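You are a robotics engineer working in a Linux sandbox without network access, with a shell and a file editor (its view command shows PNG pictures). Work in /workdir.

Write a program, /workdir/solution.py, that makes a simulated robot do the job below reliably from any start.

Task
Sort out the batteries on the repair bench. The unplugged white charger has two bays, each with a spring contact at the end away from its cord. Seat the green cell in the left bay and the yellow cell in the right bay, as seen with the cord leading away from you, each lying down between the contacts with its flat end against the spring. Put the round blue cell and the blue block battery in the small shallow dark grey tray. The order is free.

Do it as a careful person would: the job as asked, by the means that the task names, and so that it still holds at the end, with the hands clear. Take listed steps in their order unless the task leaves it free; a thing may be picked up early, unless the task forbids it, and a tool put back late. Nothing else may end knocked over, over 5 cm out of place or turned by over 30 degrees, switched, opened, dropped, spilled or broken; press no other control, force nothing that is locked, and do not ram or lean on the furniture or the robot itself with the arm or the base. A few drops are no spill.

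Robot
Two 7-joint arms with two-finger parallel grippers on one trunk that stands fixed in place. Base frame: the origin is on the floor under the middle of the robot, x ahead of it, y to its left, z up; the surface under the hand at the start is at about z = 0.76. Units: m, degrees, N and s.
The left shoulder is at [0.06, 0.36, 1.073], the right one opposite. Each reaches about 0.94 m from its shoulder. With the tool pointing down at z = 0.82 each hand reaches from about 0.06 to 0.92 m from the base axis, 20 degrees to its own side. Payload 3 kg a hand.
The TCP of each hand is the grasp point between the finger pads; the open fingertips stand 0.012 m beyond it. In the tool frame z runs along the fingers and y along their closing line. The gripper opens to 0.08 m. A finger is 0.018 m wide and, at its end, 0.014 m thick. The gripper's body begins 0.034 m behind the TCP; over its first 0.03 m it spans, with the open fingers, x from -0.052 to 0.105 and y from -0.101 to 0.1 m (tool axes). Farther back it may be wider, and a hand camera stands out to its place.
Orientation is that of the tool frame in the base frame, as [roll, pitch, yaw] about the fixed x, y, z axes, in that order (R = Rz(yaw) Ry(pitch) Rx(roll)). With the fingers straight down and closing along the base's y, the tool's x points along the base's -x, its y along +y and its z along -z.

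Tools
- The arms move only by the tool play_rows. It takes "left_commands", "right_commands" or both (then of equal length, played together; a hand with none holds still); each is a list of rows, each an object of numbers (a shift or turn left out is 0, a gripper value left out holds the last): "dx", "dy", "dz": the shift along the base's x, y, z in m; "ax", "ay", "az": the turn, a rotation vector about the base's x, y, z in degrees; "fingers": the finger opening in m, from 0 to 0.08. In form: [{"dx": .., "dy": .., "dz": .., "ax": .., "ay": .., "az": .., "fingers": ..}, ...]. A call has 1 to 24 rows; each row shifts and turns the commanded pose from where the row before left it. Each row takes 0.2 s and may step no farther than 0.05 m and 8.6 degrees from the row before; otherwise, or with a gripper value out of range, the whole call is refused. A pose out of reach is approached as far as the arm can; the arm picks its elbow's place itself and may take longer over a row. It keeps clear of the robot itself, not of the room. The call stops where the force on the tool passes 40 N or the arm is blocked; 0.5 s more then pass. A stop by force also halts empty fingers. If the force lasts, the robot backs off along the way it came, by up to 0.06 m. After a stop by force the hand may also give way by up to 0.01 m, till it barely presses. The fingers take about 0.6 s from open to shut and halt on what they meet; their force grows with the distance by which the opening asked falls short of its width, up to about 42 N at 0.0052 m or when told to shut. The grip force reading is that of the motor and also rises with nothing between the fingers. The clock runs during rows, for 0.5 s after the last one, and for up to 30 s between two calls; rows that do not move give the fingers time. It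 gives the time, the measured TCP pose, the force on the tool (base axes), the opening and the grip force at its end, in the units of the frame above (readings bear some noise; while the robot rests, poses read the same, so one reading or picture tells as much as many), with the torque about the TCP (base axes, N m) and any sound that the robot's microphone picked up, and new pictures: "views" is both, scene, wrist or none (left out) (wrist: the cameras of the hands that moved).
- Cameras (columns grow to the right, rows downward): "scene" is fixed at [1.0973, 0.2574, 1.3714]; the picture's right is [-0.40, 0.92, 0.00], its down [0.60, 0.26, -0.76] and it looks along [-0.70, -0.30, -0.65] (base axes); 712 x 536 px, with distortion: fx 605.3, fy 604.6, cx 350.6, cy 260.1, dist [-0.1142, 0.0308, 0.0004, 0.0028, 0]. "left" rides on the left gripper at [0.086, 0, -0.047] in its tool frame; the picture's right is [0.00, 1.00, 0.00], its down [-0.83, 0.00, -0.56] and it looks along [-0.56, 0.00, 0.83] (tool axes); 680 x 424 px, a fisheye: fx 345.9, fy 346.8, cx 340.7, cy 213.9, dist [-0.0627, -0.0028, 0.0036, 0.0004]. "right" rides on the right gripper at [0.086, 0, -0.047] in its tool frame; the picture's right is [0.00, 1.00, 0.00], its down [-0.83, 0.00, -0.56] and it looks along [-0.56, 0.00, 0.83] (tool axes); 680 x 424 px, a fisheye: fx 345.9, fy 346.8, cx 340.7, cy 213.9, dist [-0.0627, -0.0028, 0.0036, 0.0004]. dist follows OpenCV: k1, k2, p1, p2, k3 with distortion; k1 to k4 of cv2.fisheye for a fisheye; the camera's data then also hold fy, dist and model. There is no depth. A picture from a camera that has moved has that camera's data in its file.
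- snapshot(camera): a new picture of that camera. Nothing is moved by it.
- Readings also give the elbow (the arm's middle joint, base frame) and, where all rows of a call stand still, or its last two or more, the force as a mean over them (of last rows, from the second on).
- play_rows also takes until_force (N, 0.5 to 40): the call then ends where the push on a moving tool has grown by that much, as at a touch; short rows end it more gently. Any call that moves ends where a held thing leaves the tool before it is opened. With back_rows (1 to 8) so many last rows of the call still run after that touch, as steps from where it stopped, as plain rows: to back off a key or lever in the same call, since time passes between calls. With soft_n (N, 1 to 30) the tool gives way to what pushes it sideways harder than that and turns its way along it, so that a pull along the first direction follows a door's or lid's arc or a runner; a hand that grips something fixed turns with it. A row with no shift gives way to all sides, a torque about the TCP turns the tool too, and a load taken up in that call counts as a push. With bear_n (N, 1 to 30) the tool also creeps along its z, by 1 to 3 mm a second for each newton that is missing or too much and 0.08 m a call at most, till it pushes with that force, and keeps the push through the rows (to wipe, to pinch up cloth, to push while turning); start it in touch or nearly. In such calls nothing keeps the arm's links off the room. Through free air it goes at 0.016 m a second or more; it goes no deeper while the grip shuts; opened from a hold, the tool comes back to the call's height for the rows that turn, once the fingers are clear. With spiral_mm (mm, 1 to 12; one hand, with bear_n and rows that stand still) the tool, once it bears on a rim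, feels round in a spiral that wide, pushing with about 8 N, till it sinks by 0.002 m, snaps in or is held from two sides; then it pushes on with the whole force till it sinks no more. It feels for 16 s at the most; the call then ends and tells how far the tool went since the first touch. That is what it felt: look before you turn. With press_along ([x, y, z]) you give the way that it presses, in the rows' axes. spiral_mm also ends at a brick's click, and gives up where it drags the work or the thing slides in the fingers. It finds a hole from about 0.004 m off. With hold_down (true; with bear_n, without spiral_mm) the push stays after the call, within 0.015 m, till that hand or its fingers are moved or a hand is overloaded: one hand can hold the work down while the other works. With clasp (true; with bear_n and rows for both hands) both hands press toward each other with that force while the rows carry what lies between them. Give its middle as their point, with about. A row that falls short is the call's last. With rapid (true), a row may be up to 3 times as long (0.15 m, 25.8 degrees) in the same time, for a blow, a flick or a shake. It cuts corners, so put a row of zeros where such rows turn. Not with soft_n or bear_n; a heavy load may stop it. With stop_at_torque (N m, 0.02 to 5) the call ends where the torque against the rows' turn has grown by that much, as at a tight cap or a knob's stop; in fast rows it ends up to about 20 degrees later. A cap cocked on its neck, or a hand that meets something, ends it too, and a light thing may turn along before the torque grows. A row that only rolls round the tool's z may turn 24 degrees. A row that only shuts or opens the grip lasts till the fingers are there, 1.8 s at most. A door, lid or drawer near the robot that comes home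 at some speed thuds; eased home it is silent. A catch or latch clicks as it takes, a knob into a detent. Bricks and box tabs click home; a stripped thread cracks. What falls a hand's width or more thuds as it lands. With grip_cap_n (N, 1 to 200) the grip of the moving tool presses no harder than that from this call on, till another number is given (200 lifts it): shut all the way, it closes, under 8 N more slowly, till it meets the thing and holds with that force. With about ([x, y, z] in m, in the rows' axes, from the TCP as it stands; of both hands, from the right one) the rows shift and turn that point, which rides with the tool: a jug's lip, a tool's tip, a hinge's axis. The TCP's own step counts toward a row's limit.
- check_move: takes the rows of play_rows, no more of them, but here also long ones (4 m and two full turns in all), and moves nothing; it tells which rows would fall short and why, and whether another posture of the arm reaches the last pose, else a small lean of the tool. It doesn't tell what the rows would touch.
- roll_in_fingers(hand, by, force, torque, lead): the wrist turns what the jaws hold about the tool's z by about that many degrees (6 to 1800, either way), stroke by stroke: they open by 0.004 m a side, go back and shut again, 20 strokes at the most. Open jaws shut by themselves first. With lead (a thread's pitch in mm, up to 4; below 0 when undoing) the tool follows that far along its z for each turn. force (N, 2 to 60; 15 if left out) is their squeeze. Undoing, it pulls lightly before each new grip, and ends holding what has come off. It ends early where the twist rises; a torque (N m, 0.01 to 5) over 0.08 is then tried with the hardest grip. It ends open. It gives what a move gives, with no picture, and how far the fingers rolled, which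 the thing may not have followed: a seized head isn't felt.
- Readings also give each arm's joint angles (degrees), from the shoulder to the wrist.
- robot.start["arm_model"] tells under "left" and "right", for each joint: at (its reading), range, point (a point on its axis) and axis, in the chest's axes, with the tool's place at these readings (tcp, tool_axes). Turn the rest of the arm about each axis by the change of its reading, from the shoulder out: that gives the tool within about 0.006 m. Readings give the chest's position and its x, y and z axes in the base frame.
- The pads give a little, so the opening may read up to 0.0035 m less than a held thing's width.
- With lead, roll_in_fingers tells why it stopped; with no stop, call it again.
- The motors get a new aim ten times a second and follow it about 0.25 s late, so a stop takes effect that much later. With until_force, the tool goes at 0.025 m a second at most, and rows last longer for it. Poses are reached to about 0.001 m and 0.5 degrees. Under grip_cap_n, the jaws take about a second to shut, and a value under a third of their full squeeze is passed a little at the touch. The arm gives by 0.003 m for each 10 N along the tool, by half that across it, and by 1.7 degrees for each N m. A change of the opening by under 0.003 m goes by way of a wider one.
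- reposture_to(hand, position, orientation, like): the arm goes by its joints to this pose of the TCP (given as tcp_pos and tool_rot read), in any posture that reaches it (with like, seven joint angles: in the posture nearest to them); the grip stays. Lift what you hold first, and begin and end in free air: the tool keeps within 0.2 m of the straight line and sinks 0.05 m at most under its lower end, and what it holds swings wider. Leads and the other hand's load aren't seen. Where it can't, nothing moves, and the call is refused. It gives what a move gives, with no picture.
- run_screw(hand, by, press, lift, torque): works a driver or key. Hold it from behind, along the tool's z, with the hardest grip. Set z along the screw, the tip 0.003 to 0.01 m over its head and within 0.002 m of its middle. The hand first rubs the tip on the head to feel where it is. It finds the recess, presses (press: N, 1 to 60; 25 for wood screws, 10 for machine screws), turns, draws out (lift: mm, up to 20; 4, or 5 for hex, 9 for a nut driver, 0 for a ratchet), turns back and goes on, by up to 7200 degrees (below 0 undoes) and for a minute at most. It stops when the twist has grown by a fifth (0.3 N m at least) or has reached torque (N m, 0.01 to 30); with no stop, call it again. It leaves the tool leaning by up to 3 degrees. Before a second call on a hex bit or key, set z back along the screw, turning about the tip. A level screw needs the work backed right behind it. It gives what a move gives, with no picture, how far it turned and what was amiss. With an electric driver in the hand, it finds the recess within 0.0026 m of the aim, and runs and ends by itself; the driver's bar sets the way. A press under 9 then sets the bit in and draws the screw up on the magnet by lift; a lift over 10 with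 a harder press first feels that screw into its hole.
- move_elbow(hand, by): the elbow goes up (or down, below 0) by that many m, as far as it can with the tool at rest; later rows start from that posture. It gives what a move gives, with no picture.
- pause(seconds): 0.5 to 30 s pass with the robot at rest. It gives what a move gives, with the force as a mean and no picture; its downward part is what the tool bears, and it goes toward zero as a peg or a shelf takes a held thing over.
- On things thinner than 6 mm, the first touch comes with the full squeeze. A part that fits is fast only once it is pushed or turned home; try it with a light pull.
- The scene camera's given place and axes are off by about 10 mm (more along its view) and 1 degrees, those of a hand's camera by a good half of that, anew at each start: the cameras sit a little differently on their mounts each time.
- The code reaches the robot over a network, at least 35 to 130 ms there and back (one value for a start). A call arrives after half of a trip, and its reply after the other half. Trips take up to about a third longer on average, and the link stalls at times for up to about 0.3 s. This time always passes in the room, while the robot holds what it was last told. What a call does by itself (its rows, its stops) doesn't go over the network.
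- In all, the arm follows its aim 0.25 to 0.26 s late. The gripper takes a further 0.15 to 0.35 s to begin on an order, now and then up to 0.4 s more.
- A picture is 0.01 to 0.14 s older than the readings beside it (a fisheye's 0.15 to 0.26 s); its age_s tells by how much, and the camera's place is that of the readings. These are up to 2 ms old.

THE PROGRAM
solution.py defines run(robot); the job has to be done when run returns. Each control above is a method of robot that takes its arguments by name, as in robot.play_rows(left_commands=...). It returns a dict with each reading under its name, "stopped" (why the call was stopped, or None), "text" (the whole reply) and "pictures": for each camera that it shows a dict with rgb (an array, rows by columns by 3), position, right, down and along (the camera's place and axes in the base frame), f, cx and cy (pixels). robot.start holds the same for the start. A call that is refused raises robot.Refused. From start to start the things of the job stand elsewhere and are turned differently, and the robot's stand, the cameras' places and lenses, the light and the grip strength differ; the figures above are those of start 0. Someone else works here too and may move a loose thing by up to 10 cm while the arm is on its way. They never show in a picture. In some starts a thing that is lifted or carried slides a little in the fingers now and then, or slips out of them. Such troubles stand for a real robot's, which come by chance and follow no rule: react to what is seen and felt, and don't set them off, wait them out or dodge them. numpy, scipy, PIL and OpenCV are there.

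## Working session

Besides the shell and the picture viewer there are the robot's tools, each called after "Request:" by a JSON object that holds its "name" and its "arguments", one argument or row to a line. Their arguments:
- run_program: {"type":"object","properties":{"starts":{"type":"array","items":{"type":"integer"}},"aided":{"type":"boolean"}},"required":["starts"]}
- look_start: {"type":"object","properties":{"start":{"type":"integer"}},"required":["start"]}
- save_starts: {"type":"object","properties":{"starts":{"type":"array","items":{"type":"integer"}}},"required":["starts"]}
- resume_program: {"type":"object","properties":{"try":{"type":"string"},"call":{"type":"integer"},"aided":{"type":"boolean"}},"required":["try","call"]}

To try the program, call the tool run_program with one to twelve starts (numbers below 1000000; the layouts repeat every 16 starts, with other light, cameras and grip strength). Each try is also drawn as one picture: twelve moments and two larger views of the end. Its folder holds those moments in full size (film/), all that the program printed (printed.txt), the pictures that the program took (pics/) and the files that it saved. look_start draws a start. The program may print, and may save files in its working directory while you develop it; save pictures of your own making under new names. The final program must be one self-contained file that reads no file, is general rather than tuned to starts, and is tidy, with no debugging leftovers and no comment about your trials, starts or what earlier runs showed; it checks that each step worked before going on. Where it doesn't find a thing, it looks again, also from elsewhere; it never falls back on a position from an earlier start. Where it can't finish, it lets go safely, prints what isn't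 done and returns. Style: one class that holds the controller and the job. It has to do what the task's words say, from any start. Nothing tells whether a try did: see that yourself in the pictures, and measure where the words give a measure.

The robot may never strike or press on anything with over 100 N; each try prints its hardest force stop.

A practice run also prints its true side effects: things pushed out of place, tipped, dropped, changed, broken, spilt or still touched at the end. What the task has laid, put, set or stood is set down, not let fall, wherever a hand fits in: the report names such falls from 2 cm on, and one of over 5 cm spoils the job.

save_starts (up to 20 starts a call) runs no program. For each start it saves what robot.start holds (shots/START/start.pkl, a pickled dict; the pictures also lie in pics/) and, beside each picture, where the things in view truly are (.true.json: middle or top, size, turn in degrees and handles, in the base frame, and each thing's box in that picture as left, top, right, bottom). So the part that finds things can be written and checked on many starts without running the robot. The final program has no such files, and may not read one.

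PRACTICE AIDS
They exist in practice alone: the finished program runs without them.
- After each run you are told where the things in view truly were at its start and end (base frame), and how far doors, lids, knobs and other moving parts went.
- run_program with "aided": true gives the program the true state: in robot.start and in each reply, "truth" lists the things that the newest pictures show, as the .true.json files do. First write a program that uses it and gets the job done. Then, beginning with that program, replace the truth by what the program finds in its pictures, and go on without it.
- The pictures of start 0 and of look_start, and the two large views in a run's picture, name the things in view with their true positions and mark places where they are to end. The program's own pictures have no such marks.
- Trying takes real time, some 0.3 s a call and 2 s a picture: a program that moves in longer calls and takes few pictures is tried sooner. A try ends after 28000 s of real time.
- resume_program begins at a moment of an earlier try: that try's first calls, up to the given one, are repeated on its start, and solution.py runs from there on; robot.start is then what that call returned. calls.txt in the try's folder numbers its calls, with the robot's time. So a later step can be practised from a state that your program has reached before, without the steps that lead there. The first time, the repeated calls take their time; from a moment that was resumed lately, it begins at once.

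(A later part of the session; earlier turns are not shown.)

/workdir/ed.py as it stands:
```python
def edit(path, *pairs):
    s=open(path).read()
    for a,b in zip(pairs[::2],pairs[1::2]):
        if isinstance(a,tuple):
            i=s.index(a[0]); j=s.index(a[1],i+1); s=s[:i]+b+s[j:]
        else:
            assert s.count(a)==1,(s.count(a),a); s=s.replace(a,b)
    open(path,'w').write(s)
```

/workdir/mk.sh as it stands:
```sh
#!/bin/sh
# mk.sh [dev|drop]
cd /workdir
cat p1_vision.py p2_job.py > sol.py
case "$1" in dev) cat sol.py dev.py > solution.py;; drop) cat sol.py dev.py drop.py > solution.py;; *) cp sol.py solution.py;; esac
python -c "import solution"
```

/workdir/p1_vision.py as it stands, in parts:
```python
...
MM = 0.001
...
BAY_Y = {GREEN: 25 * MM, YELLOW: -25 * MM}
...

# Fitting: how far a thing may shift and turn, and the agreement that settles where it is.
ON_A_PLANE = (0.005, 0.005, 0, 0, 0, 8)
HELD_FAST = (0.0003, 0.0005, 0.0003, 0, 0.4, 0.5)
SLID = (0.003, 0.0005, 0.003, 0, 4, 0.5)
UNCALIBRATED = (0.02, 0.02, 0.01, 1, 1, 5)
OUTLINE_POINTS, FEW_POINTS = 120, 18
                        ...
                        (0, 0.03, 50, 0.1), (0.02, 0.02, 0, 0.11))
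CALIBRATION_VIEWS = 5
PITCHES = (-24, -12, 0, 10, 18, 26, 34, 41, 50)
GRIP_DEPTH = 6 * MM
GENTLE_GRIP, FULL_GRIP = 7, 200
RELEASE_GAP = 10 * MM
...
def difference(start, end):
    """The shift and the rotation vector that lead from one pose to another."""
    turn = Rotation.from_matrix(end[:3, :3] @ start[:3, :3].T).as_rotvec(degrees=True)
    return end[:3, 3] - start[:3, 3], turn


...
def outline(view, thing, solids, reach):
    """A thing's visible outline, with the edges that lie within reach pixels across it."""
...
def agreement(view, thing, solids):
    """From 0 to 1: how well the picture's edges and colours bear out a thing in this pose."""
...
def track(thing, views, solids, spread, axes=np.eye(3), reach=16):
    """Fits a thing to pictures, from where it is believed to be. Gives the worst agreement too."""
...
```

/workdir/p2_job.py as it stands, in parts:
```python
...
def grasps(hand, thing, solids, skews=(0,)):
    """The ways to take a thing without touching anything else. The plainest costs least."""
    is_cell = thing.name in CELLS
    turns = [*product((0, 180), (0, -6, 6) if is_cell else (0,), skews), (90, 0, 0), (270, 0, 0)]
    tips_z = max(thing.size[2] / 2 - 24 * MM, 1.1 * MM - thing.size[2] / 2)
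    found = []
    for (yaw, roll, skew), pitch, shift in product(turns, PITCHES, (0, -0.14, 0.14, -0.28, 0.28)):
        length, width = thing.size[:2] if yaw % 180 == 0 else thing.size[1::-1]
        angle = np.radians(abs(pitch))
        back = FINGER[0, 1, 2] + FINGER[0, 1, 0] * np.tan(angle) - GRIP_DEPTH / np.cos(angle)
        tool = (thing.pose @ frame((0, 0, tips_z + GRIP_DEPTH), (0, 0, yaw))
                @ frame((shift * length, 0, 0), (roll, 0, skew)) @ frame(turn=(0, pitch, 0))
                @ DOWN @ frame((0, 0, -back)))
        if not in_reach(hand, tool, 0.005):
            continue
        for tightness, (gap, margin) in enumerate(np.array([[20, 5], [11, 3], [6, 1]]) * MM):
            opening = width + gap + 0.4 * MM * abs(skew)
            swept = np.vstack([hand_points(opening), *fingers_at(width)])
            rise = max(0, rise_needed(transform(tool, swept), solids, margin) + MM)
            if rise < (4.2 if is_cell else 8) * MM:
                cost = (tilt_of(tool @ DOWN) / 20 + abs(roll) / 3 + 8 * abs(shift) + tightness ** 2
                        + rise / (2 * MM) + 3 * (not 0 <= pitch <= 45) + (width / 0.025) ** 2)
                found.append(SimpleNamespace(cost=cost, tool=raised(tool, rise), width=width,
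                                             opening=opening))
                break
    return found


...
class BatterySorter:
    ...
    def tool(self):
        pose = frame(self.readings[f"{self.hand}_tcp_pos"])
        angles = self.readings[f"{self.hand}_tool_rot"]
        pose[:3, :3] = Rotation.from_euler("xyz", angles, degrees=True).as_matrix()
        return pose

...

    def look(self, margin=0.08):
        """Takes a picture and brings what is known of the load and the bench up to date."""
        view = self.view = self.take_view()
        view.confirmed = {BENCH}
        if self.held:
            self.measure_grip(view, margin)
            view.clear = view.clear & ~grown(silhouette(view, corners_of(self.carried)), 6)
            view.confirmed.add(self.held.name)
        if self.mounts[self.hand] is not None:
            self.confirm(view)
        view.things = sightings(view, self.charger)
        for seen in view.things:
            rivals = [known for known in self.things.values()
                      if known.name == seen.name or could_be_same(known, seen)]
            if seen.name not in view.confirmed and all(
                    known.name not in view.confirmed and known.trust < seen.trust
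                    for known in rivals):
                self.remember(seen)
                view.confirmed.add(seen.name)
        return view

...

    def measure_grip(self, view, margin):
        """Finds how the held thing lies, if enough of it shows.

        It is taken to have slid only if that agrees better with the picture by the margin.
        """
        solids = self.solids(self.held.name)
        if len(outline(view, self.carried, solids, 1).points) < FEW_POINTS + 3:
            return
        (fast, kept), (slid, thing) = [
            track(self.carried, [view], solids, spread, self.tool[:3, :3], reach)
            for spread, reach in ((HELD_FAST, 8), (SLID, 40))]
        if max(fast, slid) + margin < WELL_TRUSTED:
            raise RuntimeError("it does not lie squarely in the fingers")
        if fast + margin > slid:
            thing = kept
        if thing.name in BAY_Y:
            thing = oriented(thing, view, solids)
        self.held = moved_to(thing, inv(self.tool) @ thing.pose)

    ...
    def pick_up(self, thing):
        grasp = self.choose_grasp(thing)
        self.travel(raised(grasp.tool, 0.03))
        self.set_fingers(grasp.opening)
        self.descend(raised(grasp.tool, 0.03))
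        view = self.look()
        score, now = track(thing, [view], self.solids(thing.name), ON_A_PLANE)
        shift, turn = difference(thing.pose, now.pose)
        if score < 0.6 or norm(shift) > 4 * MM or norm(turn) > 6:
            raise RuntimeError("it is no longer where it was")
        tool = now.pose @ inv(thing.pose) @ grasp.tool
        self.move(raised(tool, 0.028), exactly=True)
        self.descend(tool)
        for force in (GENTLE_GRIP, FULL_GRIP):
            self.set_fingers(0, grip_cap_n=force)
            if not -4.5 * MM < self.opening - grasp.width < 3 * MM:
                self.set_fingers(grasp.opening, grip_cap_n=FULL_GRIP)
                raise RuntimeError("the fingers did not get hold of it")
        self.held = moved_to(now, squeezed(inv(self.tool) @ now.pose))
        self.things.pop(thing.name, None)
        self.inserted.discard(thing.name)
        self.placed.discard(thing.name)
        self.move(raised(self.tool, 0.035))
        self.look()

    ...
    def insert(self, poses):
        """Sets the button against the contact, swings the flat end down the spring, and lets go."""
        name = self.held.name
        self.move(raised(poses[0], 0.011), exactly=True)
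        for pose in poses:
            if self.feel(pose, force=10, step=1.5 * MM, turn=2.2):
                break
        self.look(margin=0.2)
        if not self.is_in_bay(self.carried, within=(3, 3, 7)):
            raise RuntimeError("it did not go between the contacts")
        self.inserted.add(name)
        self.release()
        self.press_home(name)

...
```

```bash
cd /workdir && cat > k4.py <<'E'
from ed import edit
edit('p2_job.py',('    def measure_grip','        if thing.name in BAY_Y:\n            thing = oriented'),
'''    def measure_grip(self, view, caution):
        """Finds how the held thing lies, if enough of it shows.

        A slide is believed only if it improves the agreement by the caution for each millimetre.
        """
        before, solids = self.carried, self.solids(self.held.name)
        if len(outline(view, before, solids, 1).points) < FEW_POINTS + 3:
            return

        def merit(fit):
            shift, turn = map(norm, difference(before.pose, fit[1].pose))
            return fit[0] - caution * np.hypot(shift / MM, turn / 2)

        fits = [track(before, [view], solids, spread, self.tool[:3, :3], reach)
                for spread, reach in SLIDES]
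        score, thing = max((agreement(view, before, solids), before), *fits, key=merit)
        if score < 0.5:
            raise RuntimeError("it does not lie squarely in the fingers")
''',
'def look(self, margin=0.08):','def look(self, caution=0.02):',
'self.measure_grip(view, margin)','self.measure_grip(view, caution)',
'self.look(margin=0.2)','self.look(caution=0.05)',
'if not -4.5 * MM < self.opening - grasp.width < 3 * MM:','if not grasp.width - 4.5 * MM < self.opening < 1.2 * grasp.width:',
'thing.size[2] / 2 - 24 * MM','thing.size[2] / 2 - DEEPEST_GRIP')
edit('p1_vision.py','''HELD_FAST = (0.0003, 0.0005, 0.0003, 0, 0.4, 0.5)
SLID = (0.003, 0.0005, 0.003, 0, 4, 0.5)
''','''SLIDES = (((0.0003, 0.0005, 0.0003, 0, 0.4, 0.5), 8),
          ((0.001, 0.0005, 0.001, 0, 1.2, 0.5), 16),
          ((0.003, 0.0005, 0.003, 0, 4, 0.5), 40))
''',
'''# Fitting: how far a thing may shift and turn, and the agreement that settles where it is.
''','''# Fitting: how far a thing may shift and turn, and the agreement that settles where it is.
# Each slide in the fingers comes with the number of pixels within which it is looked for.
''',
'''CALIBRATION_VIEWS = 5
PITCHES =''','''CALIBRATION_VIEWS = 5

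# Gripping. No grip is as deep as a load is carried high, so that what slips is not dragged along.
PITCHES =''',
'GRIP_DEPTH = 6 * MM','GRIP_DEPTH, DEEPEST_GRIP = 6 * MM, 15 * MM')
E
python k4.py && ./mk.sh dev && awk 'length>100{print FILENAME": "FNR": "length}' sol.py; cat g2.py | head -30
```

```text
from bm import *
import time
def rest_poses(n,seed=0):
    """cells settled on the charger's boxes: lowest centre over pitch"""
    rng=np.random.default_rng(seed); out=[]
    a=np.linspace(0,2*np.pi,24,endpoint=False)
    pts=np.array([(x,CELL_RADIUS*np.cos(t),CELL_RADIUS*np.sin(t)) for x in np.linspace(-.024,.024,49) for t in a])
    while len(out)<n:
        ch=frame((rng.choice([.708,.758,.808]),rng.choice([-.05,0,.05]),.786))
        x,y,yaw=rng.uniform(-.02,.07),rng.uniform(-.04,.04),rng.normal()*50
        best=None
        for pitch in range(-20,21,2):
            p=ch@frame((x,y,0),(0,0,yaw))@frame(turn=(0,pitch,0))
            r=rise_needed(transform(p,pts),{0:(ch,CHARGER_BOXES)},0)
            if best is None or r<best[0]: best=(r,raised(p,r))
        if best[0]<0.0135: out.append((ch,best[1]))
    return out
if __name__=='__main__':
    R={}; T=[]
    for ch,p in rest_poses(150):
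        th=make_thing(GREEN,CELL_SIZE,p); s={CHARGER:(ch,CHARGER_BOXES)}
        near=min(SIDE,key=lambda h:span(h,p[:3,3])); t=time.process_time()
        n={h:len(grasps(h,th,s)) for h in SIDE}; T.append((time.process_time()-t)/2)
        R.setdefault((round(ch[0,3],2),(inv(ch)@p)[0,3]>0.03),[]).append((n[near]>0,max(n.values())>0))
    for k in sorted(R): print(k,len(R[k]),np.mean(R[k],0).round(2))
    print(np.mean(T),max(T))
```

Request:
{"name": "run_program", "arguments": {
  "starts": [115,118,92,56,58,59],
  "aided": true
}}

```text
start 115: the program ran to its end; ended at 404 s after 262 calls; force stops 0; side effects: none; picture: runs/021_start115/film.png
truly, at the start (base frame, m): rechargeable cell middle [0.666, 0.228, 0.767], turned 134.0 degrees; left charger bay top [0.708, 0.075, 0.786], turned -90.0 degrees; rechargeable cell middle [0.644, -0.06, 0.767], turned 47.0 degrees; right charger bay top [0.708, 0.025, 0.786], turned -90.0 degrees; rechargeable cell middle [0.572, -0.067, 0.767], turned -92.0 degrees; cell tray top [0.457, -0.024, 0.764], turned -110.0 degrees; block battery middle [0.415, 0.165, 0.784], turned -131.0 degrees; left spring contact middle [0.683, 0.075, 0.793], slid to -0.0 (shut 0.0, open 0.005); cell tray middle [0.457, -0.024, 0.766], turned -110.0 degrees; right spring contact middle [0.683, 0.025, 0.793], slid to -0.0 (shut 0.0, open 0.005); battery charger middle [0.73, 0.05, 0.779], turned -90.0 degrees; tool drawer middle [0.53, 0.385, 0.623], slid to 0.0 (shut 0.0, open 0.32); lead drawer middle [0.53, -0.285, 0.623], slid to 0.0 (shut 0.0, open 0.32); pedal circuit board middle [0.865, 0.3, 0.77], turned -86.0 degrees
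truly, at the end (base frame, m): rechargeable cell middle [0.708, 0.072, 0.793], turned -89.0 degrees; left charger bay top [0.707, 0.073, 0.786], turned -89.0 degrees; rechargeable cell middle [0.708, 0.024, 0.793], turned -89.0 degrees; right charger bay top [0.708, 0.023, 0.786], turned -89.0 degrees; rechargeable cell middle [0.453, -0.038, 0.771], turned -110.0 degrees; cell tray top [0.457, -0.024, 0.764], turned -110.0 degrees; block battery middle [0.462, -0.01, 0.788], turned 160.0 degrees
truly, parts that move: left spring contact slides from 0 (shut) to 5 (open) mm: -0 at the start, -0 to 2.6 on the way, 1.9 at the end; right spring contact slides from 0 (shut) to 5 (open) mm: -0 at the start, -0 to 2.3 on the way, 2 at the end; tool drawer slides from 0 (shut) to 320 (open) mm: 0 at the start, 0 to 0 on the way, 0 at the end; lead drawer slides from 0 (shut) to 320 (open) mm: 0 at the start, 0 to 0 on the way, 0 at the end
All four batteries are in place.
views 53 calls 262 real 389 {'play_rows': 270, 'snapshot': 61, 'check_move': 7}

start 118: the program ran to its end; ended at 401 s after 257 calls; force stops 0; side effects: none; picture: runs/021_start118/film.png
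truly, at the start (base frame, m): rechargeable cell middle [0.648, 0.163, 0.767], turned -54.0 degrees; left charger bay top [0.708, -0.025, 0.786], turned -90.0 degrees; rechargeable cell middle [0.645, -0.177, 0.767], turned -156.0 degrees; right charger bay top [0.708, -0.075, 0.786], turned -90.0 degrees; rechargeable cell middle [0.562, -0.163, 0.767], turned -38.0 degrees; cell tray top [0.555, 0.028, 0.764], turned -86.0 degrees; block battery middle [0.771, 0.171, 0.784], turned -159.0 degrees; cell tray middle [0.555, 0.028, 0.766], turned -86.0 degrees; right spring contact middle [0.683, -0.075, 0.793], slid to -0.0 (shut 0.0, open 0.005); left spring contact middle [0.683, -0.025, 0.793], slid to -0.0 (shut 0.0, open 0.005); battery charger middle [0.73, -0.05, 0.779], turned -90.0 degrees; tool drawer middle [0.53, 0.285, 0.623], slid to 0.0 (shut 0.0, open 0.32); open pedal shell middle [0.84, 0.345, 0.778], turned -114.0 degrees; pedal circuit board middle [0.865, 0.2, 0.77], turned -86.0 degrees
truly, at the end (base frame, m): rechargeable cell middle [0.71, -0.025, 0.793], turned -90.0 degrees; left charger bay top [0.709, -0.024, 0.786], turned -90.0 degrees; rechargeable cell middle [0.71, -0.073, 0.793], turned -90.0 degrees; right charger bay top [0.709, -0.074, 0.786], turned -90.0 degrees; rechargeable cell middle [0.56, 0.014, 0.771], turned -86.0 degrees; cell tray top [0.555, 0.028, 0.764], turned -86.0 degrees; block battery middle [0.553, 0.042, 0.788], turned -176.0 degrees
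truly, parts that move: right spring contact slides from 0 (shut) to 5 (open) mm: -0 at the start, -0 to 2.7 on the way, 2 at the end; left spring contact slides from 0 (shut) to 5 (open) mm: -0 at the start, -0 to 2.5 on the way, 1.9 at the end; tool drawer slides from 0 (shut) to 320 (open) mm: 0 at the start, 0 to 0 on the way, 0 at the end; lead drawer slides from 0 (shut) to 320 (open) mm: 0 at the start, 0 to 0 on the way, 0 at the end; heat knob turns from 0 (shut) to 270 (open) degrees: 0 at the start, 0 to 0 on the way, 0 at the end; soldering station switch turns from -12 (shut) to 12 (open) degrees: -12 at the start, -12 to -12 on the way, -12 at the end; disc player lid turns from 0 (shut) to 95 (open) degrees: -0 at the start, -0 to -0 on the way, -0 at the end
All four batteries are in place.
views 49 calls 257 real 370 {'play_rows': 255, 'snapshot': 60, 'check_move': 7}

start 92: the program ran to its end; ended at 510 s after 332 calls; force stops 0; side effects: none; picture: runs/021_start92/film.png
truly, at the start (base frame, m): rechargeable cell middle [0.748, 0.162, 0.767], turned 75.0 degrees; left charger bay top [0.808, -0.025, 0.786], turned -90.0 degrees; rechargeable cell middle [0.754, -0.196, 0.767], turned 104.0 degrees; right charger bay top [0.808, -0.075, 0.786], turned -90.0 degrees; rechargeable cell middle [0.699, -0.191, 0.767], turned 19.0 degrees; cell tray top [0.498, -0.215, 0.764], turned 43.0 degrees; block battery middle [0.744, 0.208, 0.784], turned 9.0 degrees; cell tray middle [0.498, -0.215, 0.766], turned 43.0 degrees; right spring contact middle [0.783, -0.075, 0.793], slid to -0.0 (shut 0.0, open 0.005); lead drawer middle [0.63, -0.385, 0.623], slid to 0.0 (shut 0.0, open 0.32); left spring contact middle [0.783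, -0.025, 0.793], slid to -0.0 (shut 0.0, open 0.005); battery charger middle [0.83, -0.05, 0.779], turned -90.0 degrees; lesson disc middle [0.945, -0.395, 0.761], turned -50.0 degrees
truly, at the end (base frame, m): rechargeable cell middle [0.811, -0.026, 0.793], turned -90.0 degrees; left charger bay top [0.811, -0.025, 0.786], turned -90.0 degrees; rechargeable cell middle [0.811, -0.075, 0.793], turned -90.0 degrees; right charger bay top [0.811, -0.075, 0.786], turned -90.0 degrees; rechargeable cell middle [0.508, -0.203, 0.771], turned 43.0 degrees; cell tray top [0.498, -0.215, 0.764], turned 43.0 degrees; block battery middle [0.487, -0.224, 0.788], turned -47.0 degrees; cell tray middle [0.498, -0.215, 0.766], turned 43.0 degrees
truly, parts that move: right spring contact slides from 0 (shut) to 5 (open) mm: -0 at the start, -0 to 2.2 on the way, 2 at the end; lead drawer slides from 0 (shut) to 320 (open) mm: 0 at the start, 0 to 0 on the way, 0 at the end; left spring contact slides from 0 (shut) to 5 (open) mm: -0 at the start, -0 to 2.3 on the way, 1.9 at the end; soldering station switch turns from -12 (shut) to 12 (open) degrees: -12 at the start, -12 to -12 on the way, -12 at the end; heat knob turns from 0 (shut) to 270 (open) degrees: 0 at the start, 0 to 0 on the way, 0 at the end; tool drawer slides from 0 (shut) to 320 (open) mm: 0 at the start, 0 to 0 on the way, 0 at the end; disc player play key slides from 0 (shut) to 2 (open) mm: -0 at the start, -0 to -0 on the way, -0 at the end
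All four batteries are in place.
views 63 calls 332 real 469 {'play_rows': 334, 'snapshot': 70, 'check_move': 11, 'reposture_to': 2}

start 56: the program ran to its end; ended at 490 s after 300 calls; force stops 0; side effects: none; picture: runs/021_start56/film.png
truly, at the start (base frame, m): rechargeable cell middle [0.777, 0.216, 0.767], turned 95.0 degrees; left charger bay top [0.808, 0.025, 0.786], turned -90.0 degrees; rechargeable cell middle [0.764, -0.148, 0.767], turned -99.0 degrees; right charger bay top [0.808, -0.025, 0.786], turned -90.0 degrees; rechargeable cell middle [0.66, -0.13, 0.767], turned -90.0 degrees; cell tray top [0.522, 0.178, 0.764], turned -133.0 degrees; block battery middle [0.488, 0.089, 0.784], turned 60.0 degrees; cell tray middle [0.522, 0.178, 0.766], turned -133.0 degrees; right spring contact middle [0.783, -0.025, 0.793], slid to -0.0 (shut 0.0, open 0.005); left spring contact middle [0.783, 0.025, 0.793], slid to -0.0 (shut 0.0, open 0.005); tool drawer middle [0.63, 0.335, 0.623], slid to 0.0 (shut 0.0, open 0.32); battery charger middle [0.83, 0.0, 0.779], turned -90.0 degrees
truly, at the end (base frame, m): rechargeable cell middle [0.809, 0.024, 0.793], turned -90.0 degrees; left charger bay top [0.808, 0.024, 0.786], turned -90.0 degrees; rechargeable cell middle [0.809, -0.024, 0.793], turned -90.0 degrees; right charger bay top [0.809, -0.026, 0.786], turned -90.0 degrees; rechargeable cell middle [0.512, 0.166, 0.771], turned -134.0 degrees; cell tray top [0.522, 0.178, 0.764], turned -133.0 degrees; block battery middle [0.533, 0.189, 0.788], turned 136.0 degrees
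truly, parts that move: right spring contact slides from 0 (shut) to 5 (open) mm: -0 at the start, -0 to 2.1 on the way, 2 at the end; left spring contact slides from 0 (shut) to 5 (open) mm: -0 at the start, -0 to 3 on the way, 1.9 at the end; tool drawer slides from 0 (shut) to 320 (open) mm: 0 at the start, 0 to 0 on the way, 0 at the end; lead drawer slides from 0 (shut) to 320 (open) mm: 0 at the start, 0 to 0 on the way, 0 at the end; cleaning cupboard door turns from 0 (shut) to 100 (open) degrees: 0 at the start, 0 to 0 on the way, 0 at the end; heat knob turns from 0 (shut) to 270 (open) degrees: 0 at the start, 0 to 0 on the way, 0 at the end; soldering station switch turns from -12 (shut) to 12 (open) degrees: -12 at the start, -12 to -12 on the way, -12 at the end; disc player play key slides from 0 (shut) to 2 (open) mm: -0 at the start, -0 to -0 on the way, -0 at the end
All four batteries are in place.
views 56 calls 300 real 431 {'play_rows': 310, 'snapshot': 66, 'check_move': 9, 'reposture_to': 2}

start 58: the program ran to its end; ended at 554 s after 359 calls; force stops 0; side effects: none; picture: runs/021_start58/film.png
truly, at the start (base frame, m): rechargeable cell middle [0.767, 0.17, 0.767], turned 116.0 degrees; left charger bay top [0.808, 0.025, 0.786], turned -90.0 degrees; rechargeable cell middle [0.785, -0.104, 0.767], turned 156.0 degrees; right charger bay top [0.808, -0.025, 0.786], turned -90.0 degrees; rechargeable cell middle [0.689, -0.124, 0.767], turned 38.0 degrees; cell tray top [0.509, -0.021, 0.764], turned -151.0 degrees; block battery middle [0.748, 0.283, 0.784], turned 65.0 degrees; cell tray middle [0.509, -0.021, 0.766], turned -151.0 degrees; right spring contact middle [0.783, -0.025, 0.793], slid to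 -0.0 (shut 0.0, open 0.005); left spring contact middle [0.783, 0.025, 0.793], slid to -0.0 (shut 0.0, open 0.005); tool drawer middle [0.63, 0.335, 0.623], slid to 0.0 (shut 0.0, open 0.32); battery charger middle [0.83, 0.0, 0.779], turned -90.0 degrees
truly, at the end (base frame, m): rechargeable cell middle [0.81, 0.025, 0.793], turned -90.0 degrees; left charger bay top [0.809, 0.025, 0.786], turned -90.0 degrees; rechargeable cell middle [0.809, -0.023, 0.793], turned -90.0 degrees; right charger bay top [0.809, -0.025, 0.786], turned -90.0 degrees; rechargeable cell middle [0.522, -0.012, 0.771], turned 30.0 degrees; cell tray top [0.509, -0.021, 0.764], turned -151.0 degrees; block battery middle [0.486, -0.034, 0.773], turned 29.0 degrees
truly, parts that move: right spring contact slides from 0 (shut) to 5 (open) mm: -0 at the start, -0 to 2.9 on the way, 2 at the end; left spring contact slides from 0 (shut) to 5 (open) mm: -0 at the start, -0 to 2.7 on the way, 1.9 at the end; tool drawer slides from 0 (shut) to 320 (open) mm: 0 at the start, 0 to 0 on the way, 0 at the end; lead drawer slides from 0 (shut) to 320 (open) mm: 0 at the start, 0 to 0 on the way, 0 at the end; heat knob turns from 0 (shut) to 270 (open) degrees: 0 at the start, 0 to 0 on the way, 0 at the end; soldering station switch turns from -12 (shut) to 12 (open) degrees: -12 at the start, -12 to -12 on the way, -12 at the end; disc player lid turns from 0 (shut) to 95 (open) degrees: -0 at the start, -0 to -0 on the way, -0 at the end
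The block battery: it slipped out of the fingers.
All four batteries are in place.
views 67 calls 359 real 510 {'play_rows': 364, 'snapshot': 77, 'check_move': 11}

start 59: the program ran to its end; ended at 466 s after 311 calls; force stops 0; side effects: none; picture: runs/021_start59/film.png
truly, at the start (base frame, m): rechargeable cell middle [0.718, 0.099, 0.767], turned -20.0 degrees; left charger bay top [0.758, -0.025, 0.786], turned -90.0 degrees; rechargeable cell middle [0.71, -0.18, 0.767], turned -90.0 degrees; right charger bay top [0.758, -0.075, 0.786], turned -90.0 degrees; rechargeable cell middle [0.64, -0.165, 0.767], turned 62.0 degrees; cell tray top [0.439, -0.059, 0.764], turned 119.0 degrees; block battery middle [0.496, 0.065, 0.784], turned 18.0 degrees; left spring contact middle [0.733, -0.025, 0.793], slid to -0.0 (shut 0.0, open 0.005); cell tray middle [0.439, -0.059, 0.766], turned 119.0 degrees; right spring contact middle [0.733, -0.075, 0.793], slid to -0.0 (shut 0.0, open 0.005); battery charger middle [0.78, -0.05, 0.779], turned -90.0 degrees; open pedal shell middle [0.89, 0.345, 0.778], turned -114.0 degrees; pedal circuit board middle [0.915, 0.2, 0.77], turned -86.0 degrees
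truly, at the end (base frame, m): rechargeable cell middle [0.758, -0.026, 0.793], turned -90.0 degrees; left charger bay top [0.758, -0.026, 0.786], turned -90.0 degrees; rechargeable cell middle [0.758, -0.075, 0.793], turned -90.0 degrees; right charger bay top [0.758, -0.076, 0.786], turned -90.0 degrees; rechargeable cell middle [0.445, -0.072, 0.771], turned -61.0 degrees; cell tray top [0.439, -0.059, 0.764], turned 119.0 degrees; block battery middle [0.431, -0.047, 0.788], turned 28.0 degrees
truly, parts that move: left spring contact slides from 0 (shut) to 5 (open) mm: -0 at the start, -0 to 2.5 on the way, 1.9 at the end; right spring contact slides from 0 (shut) to 5 (open) mm: -0 at the start, -0 to 2.3 on the way, 2 at the end; disc player lid turns from 0 (shut) to 95 (open) degrees: -0 at the start, -0 to -0 on the way, -0 at the end; lead drawer slides from 0 (shut) to 320 (open) mm: 0 at the start, 0 to 0 on the way, 0 at the end; disc player play key slides from 0 (shut) to 2 (open) mm: -0 at the start, -0 to -0 on the way, -0 at the end; tool drawer slides from 0 (shut) to 320 (open) mm: 0 at the start, 0 to 0 on the way, 0 at the end; soldering station switch turns from -12 (shut) to 12 (open) degrees: -12 at the start, -12 to -12 on the way, -12 at the end
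The blue cell: it is no longer where it was.
The yellow cell: it slipped out of the fingers.
All four batteries are in place.
views 60 calls 311 real 435 {'play_rows': 299, 'snapshot': 69, 'check_move': 10, 'reposture_to': 1}
```

Request:
{"name": "resume_program", "arguments": {
  "try": "019_start118",
  "call": 160,
  "aided": true
}}

```text
start 118: the program ran to its end; ended at 686 s after 265 calls; force stops 0; side effects: none; picture: runs/022_start118/film.png
truly, at the start (base frame, m): rechargeable cell middle [0.648, 0.163, 0.767], turned -54.0 degrees; left charger bay top [0.708, -0.025, 0.786], turned -90.0 degrees; rechargeable cell middle [0.645, -0.177, 0.767], turned -156.0 degrees; right charger bay top [0.708, -0.075, 0.786], turned -90.0 degrees; rechargeable cell middle [0.562, -0.163, 0.767], turned -38.0 degrees; cell tray top [0.555, 0.028, 0.764], turned -86.0 degrees; block battery middle [0.771, 0.171, 0.784], turned -159.0 degrees; cell tray middle [0.555, 0.028, 0.766], turned -86.0 degrees; right spring contact middle [0.683, -0.075, 0.793], slid to -0.0 (shut 0.0, open 0.005); left spring contact middle [0.683, -0.025, 0.793], slid to -0.0 (shut 0.0, open 0.005); battery charger middle [0.73, -0.05, 0.779], turned -90.0 degrees; tool drawer middle [0.53, 0.285, 0.623], slid to 0.0 (shut 0.0, open 0.32); open pedal shell middle [0.84, 0.345, 0.778], turned -114.0 degrees; pedal circuit board middle [0.865, 0.2, 0.77], turned -86.0 degrees
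truly, at the end (base frame, m): rechargeable cell middle [0.71, -0.027, 0.793], turned -90.0 degrees; left charger bay top [0.71, -0.025, 0.786], turned -90.0 degrees; rechargeable cell middle [0.71, -0.075, 0.793], turned -90.0 degrees; right charger bay top [0.71, -0.075, 0.786], turned -90.0 degrees; rechargeable cell middle [0.559, 0.014, 0.771], turned -86.0 degrees; cell tray top [0.558, 0.028, 0.764], turned -85.0 degrees; block battery middle [0.551, 0.055, 0.773], turned -86.0 degrees
truly, parts that move: right spring contact slides from 0 (shut) to 5 (open) mm: -0 at the start, -0 to 2.5 on the way, 2 at the end; left spring contact slides from 0 (shut) to 5 (open) mm: -0 at the start, -0 to 2.2 on the way, 1.9 at the end; tool drawer slides from 0 (shut) to 320 (open) mm: 0 at the start, 0 to 0 on the way, 0 at the end; lead drawer slides from 0 (shut) to 320 (open) mm: 0 at the start, 0 to 0 on the way, 0 at the end; soldering station switch turns from -12 (shut) to 12 (open) degrees: -12 at the start, -12 to -12 on the way, -12 at the end; heat knob turns from 0 (shut) to 270 (open) degrees: 0 at the start, 0 to 0 on the way, 0 at the end; disc player lid turns from 0 (shut) to 95 (open) degrees: -0 at the start, -0 to -0 on the way, -0 at the end; disc player play key slides from 0 (shut) to 2 (open) mm: -0 at the start, -0 to -0 on the way, -0 at the end
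All four batteries are in place.
views 54 calls 265 real 452 {'play_rows': 328, 'snapshot': 63, 'check_move': 10}
```

```bash
cd /workdir && awk '/inspect block/{f=1} f' runs/022_start118/log.txt | cut -c1-150 | head -9; ./mk.sh; cp solution.py final_v2.py; md5sum solution.py; tail -5 solution.py
```

```text
  [414s v22 c92 l] inspect block battery (762.5,185.0,768.6 yaw 107.2 el 0.0) 0.94 votes 0.0 q -19 52 39
  [414s v22 c93 l] grasp cost 11.17 open 0.065 grip (-3.4,0.0,16.3 yaw -90.0 el -0.0)
  [432s v23 c103 l]   grip 7 48.0 7.3
  [433s v23 c104 l]   grip 200 47.6 35.4
  [435s v24 c107 l]   held (-2.4,0.0,15.9 yaw -90.0 el 0.0) -> (-4.2,1.7,16.9 yaw -90.3 el -0.0) ag 1.00 
  [440s v25 c111 l]   held (-4.2,1.7,16.9 yaw -90.3 el -0.0) -> (-3.9,2.6,16.6 yaw -90.5 el -0.0) ag 0.99 
  [445s v25 c114 l] release (553.3,56.2,773.3 yaw -175.6 el 0.1) F [-0.2, -0.2, 0.9] 
  [462s v27 c124 l] inspect block battery (554.2,55.9,772.6 yaw 4.5 el 0.0) 0.96 votes 0.0 q 3 25 30
  [474s v29 c131 l] inspect green cell (648.2,162.9,767.0 yaw 36.4 el 0.0) 0.97 votes 2.0 q -29 48 50
bb40aa482af9c949b9ed945742461250  solution.py
        print(f"Not done: {', '.join(undone)}." if undone else "All four batteries are in place.")


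def run(robot):
    BatterySorter(robot).do_job()
```

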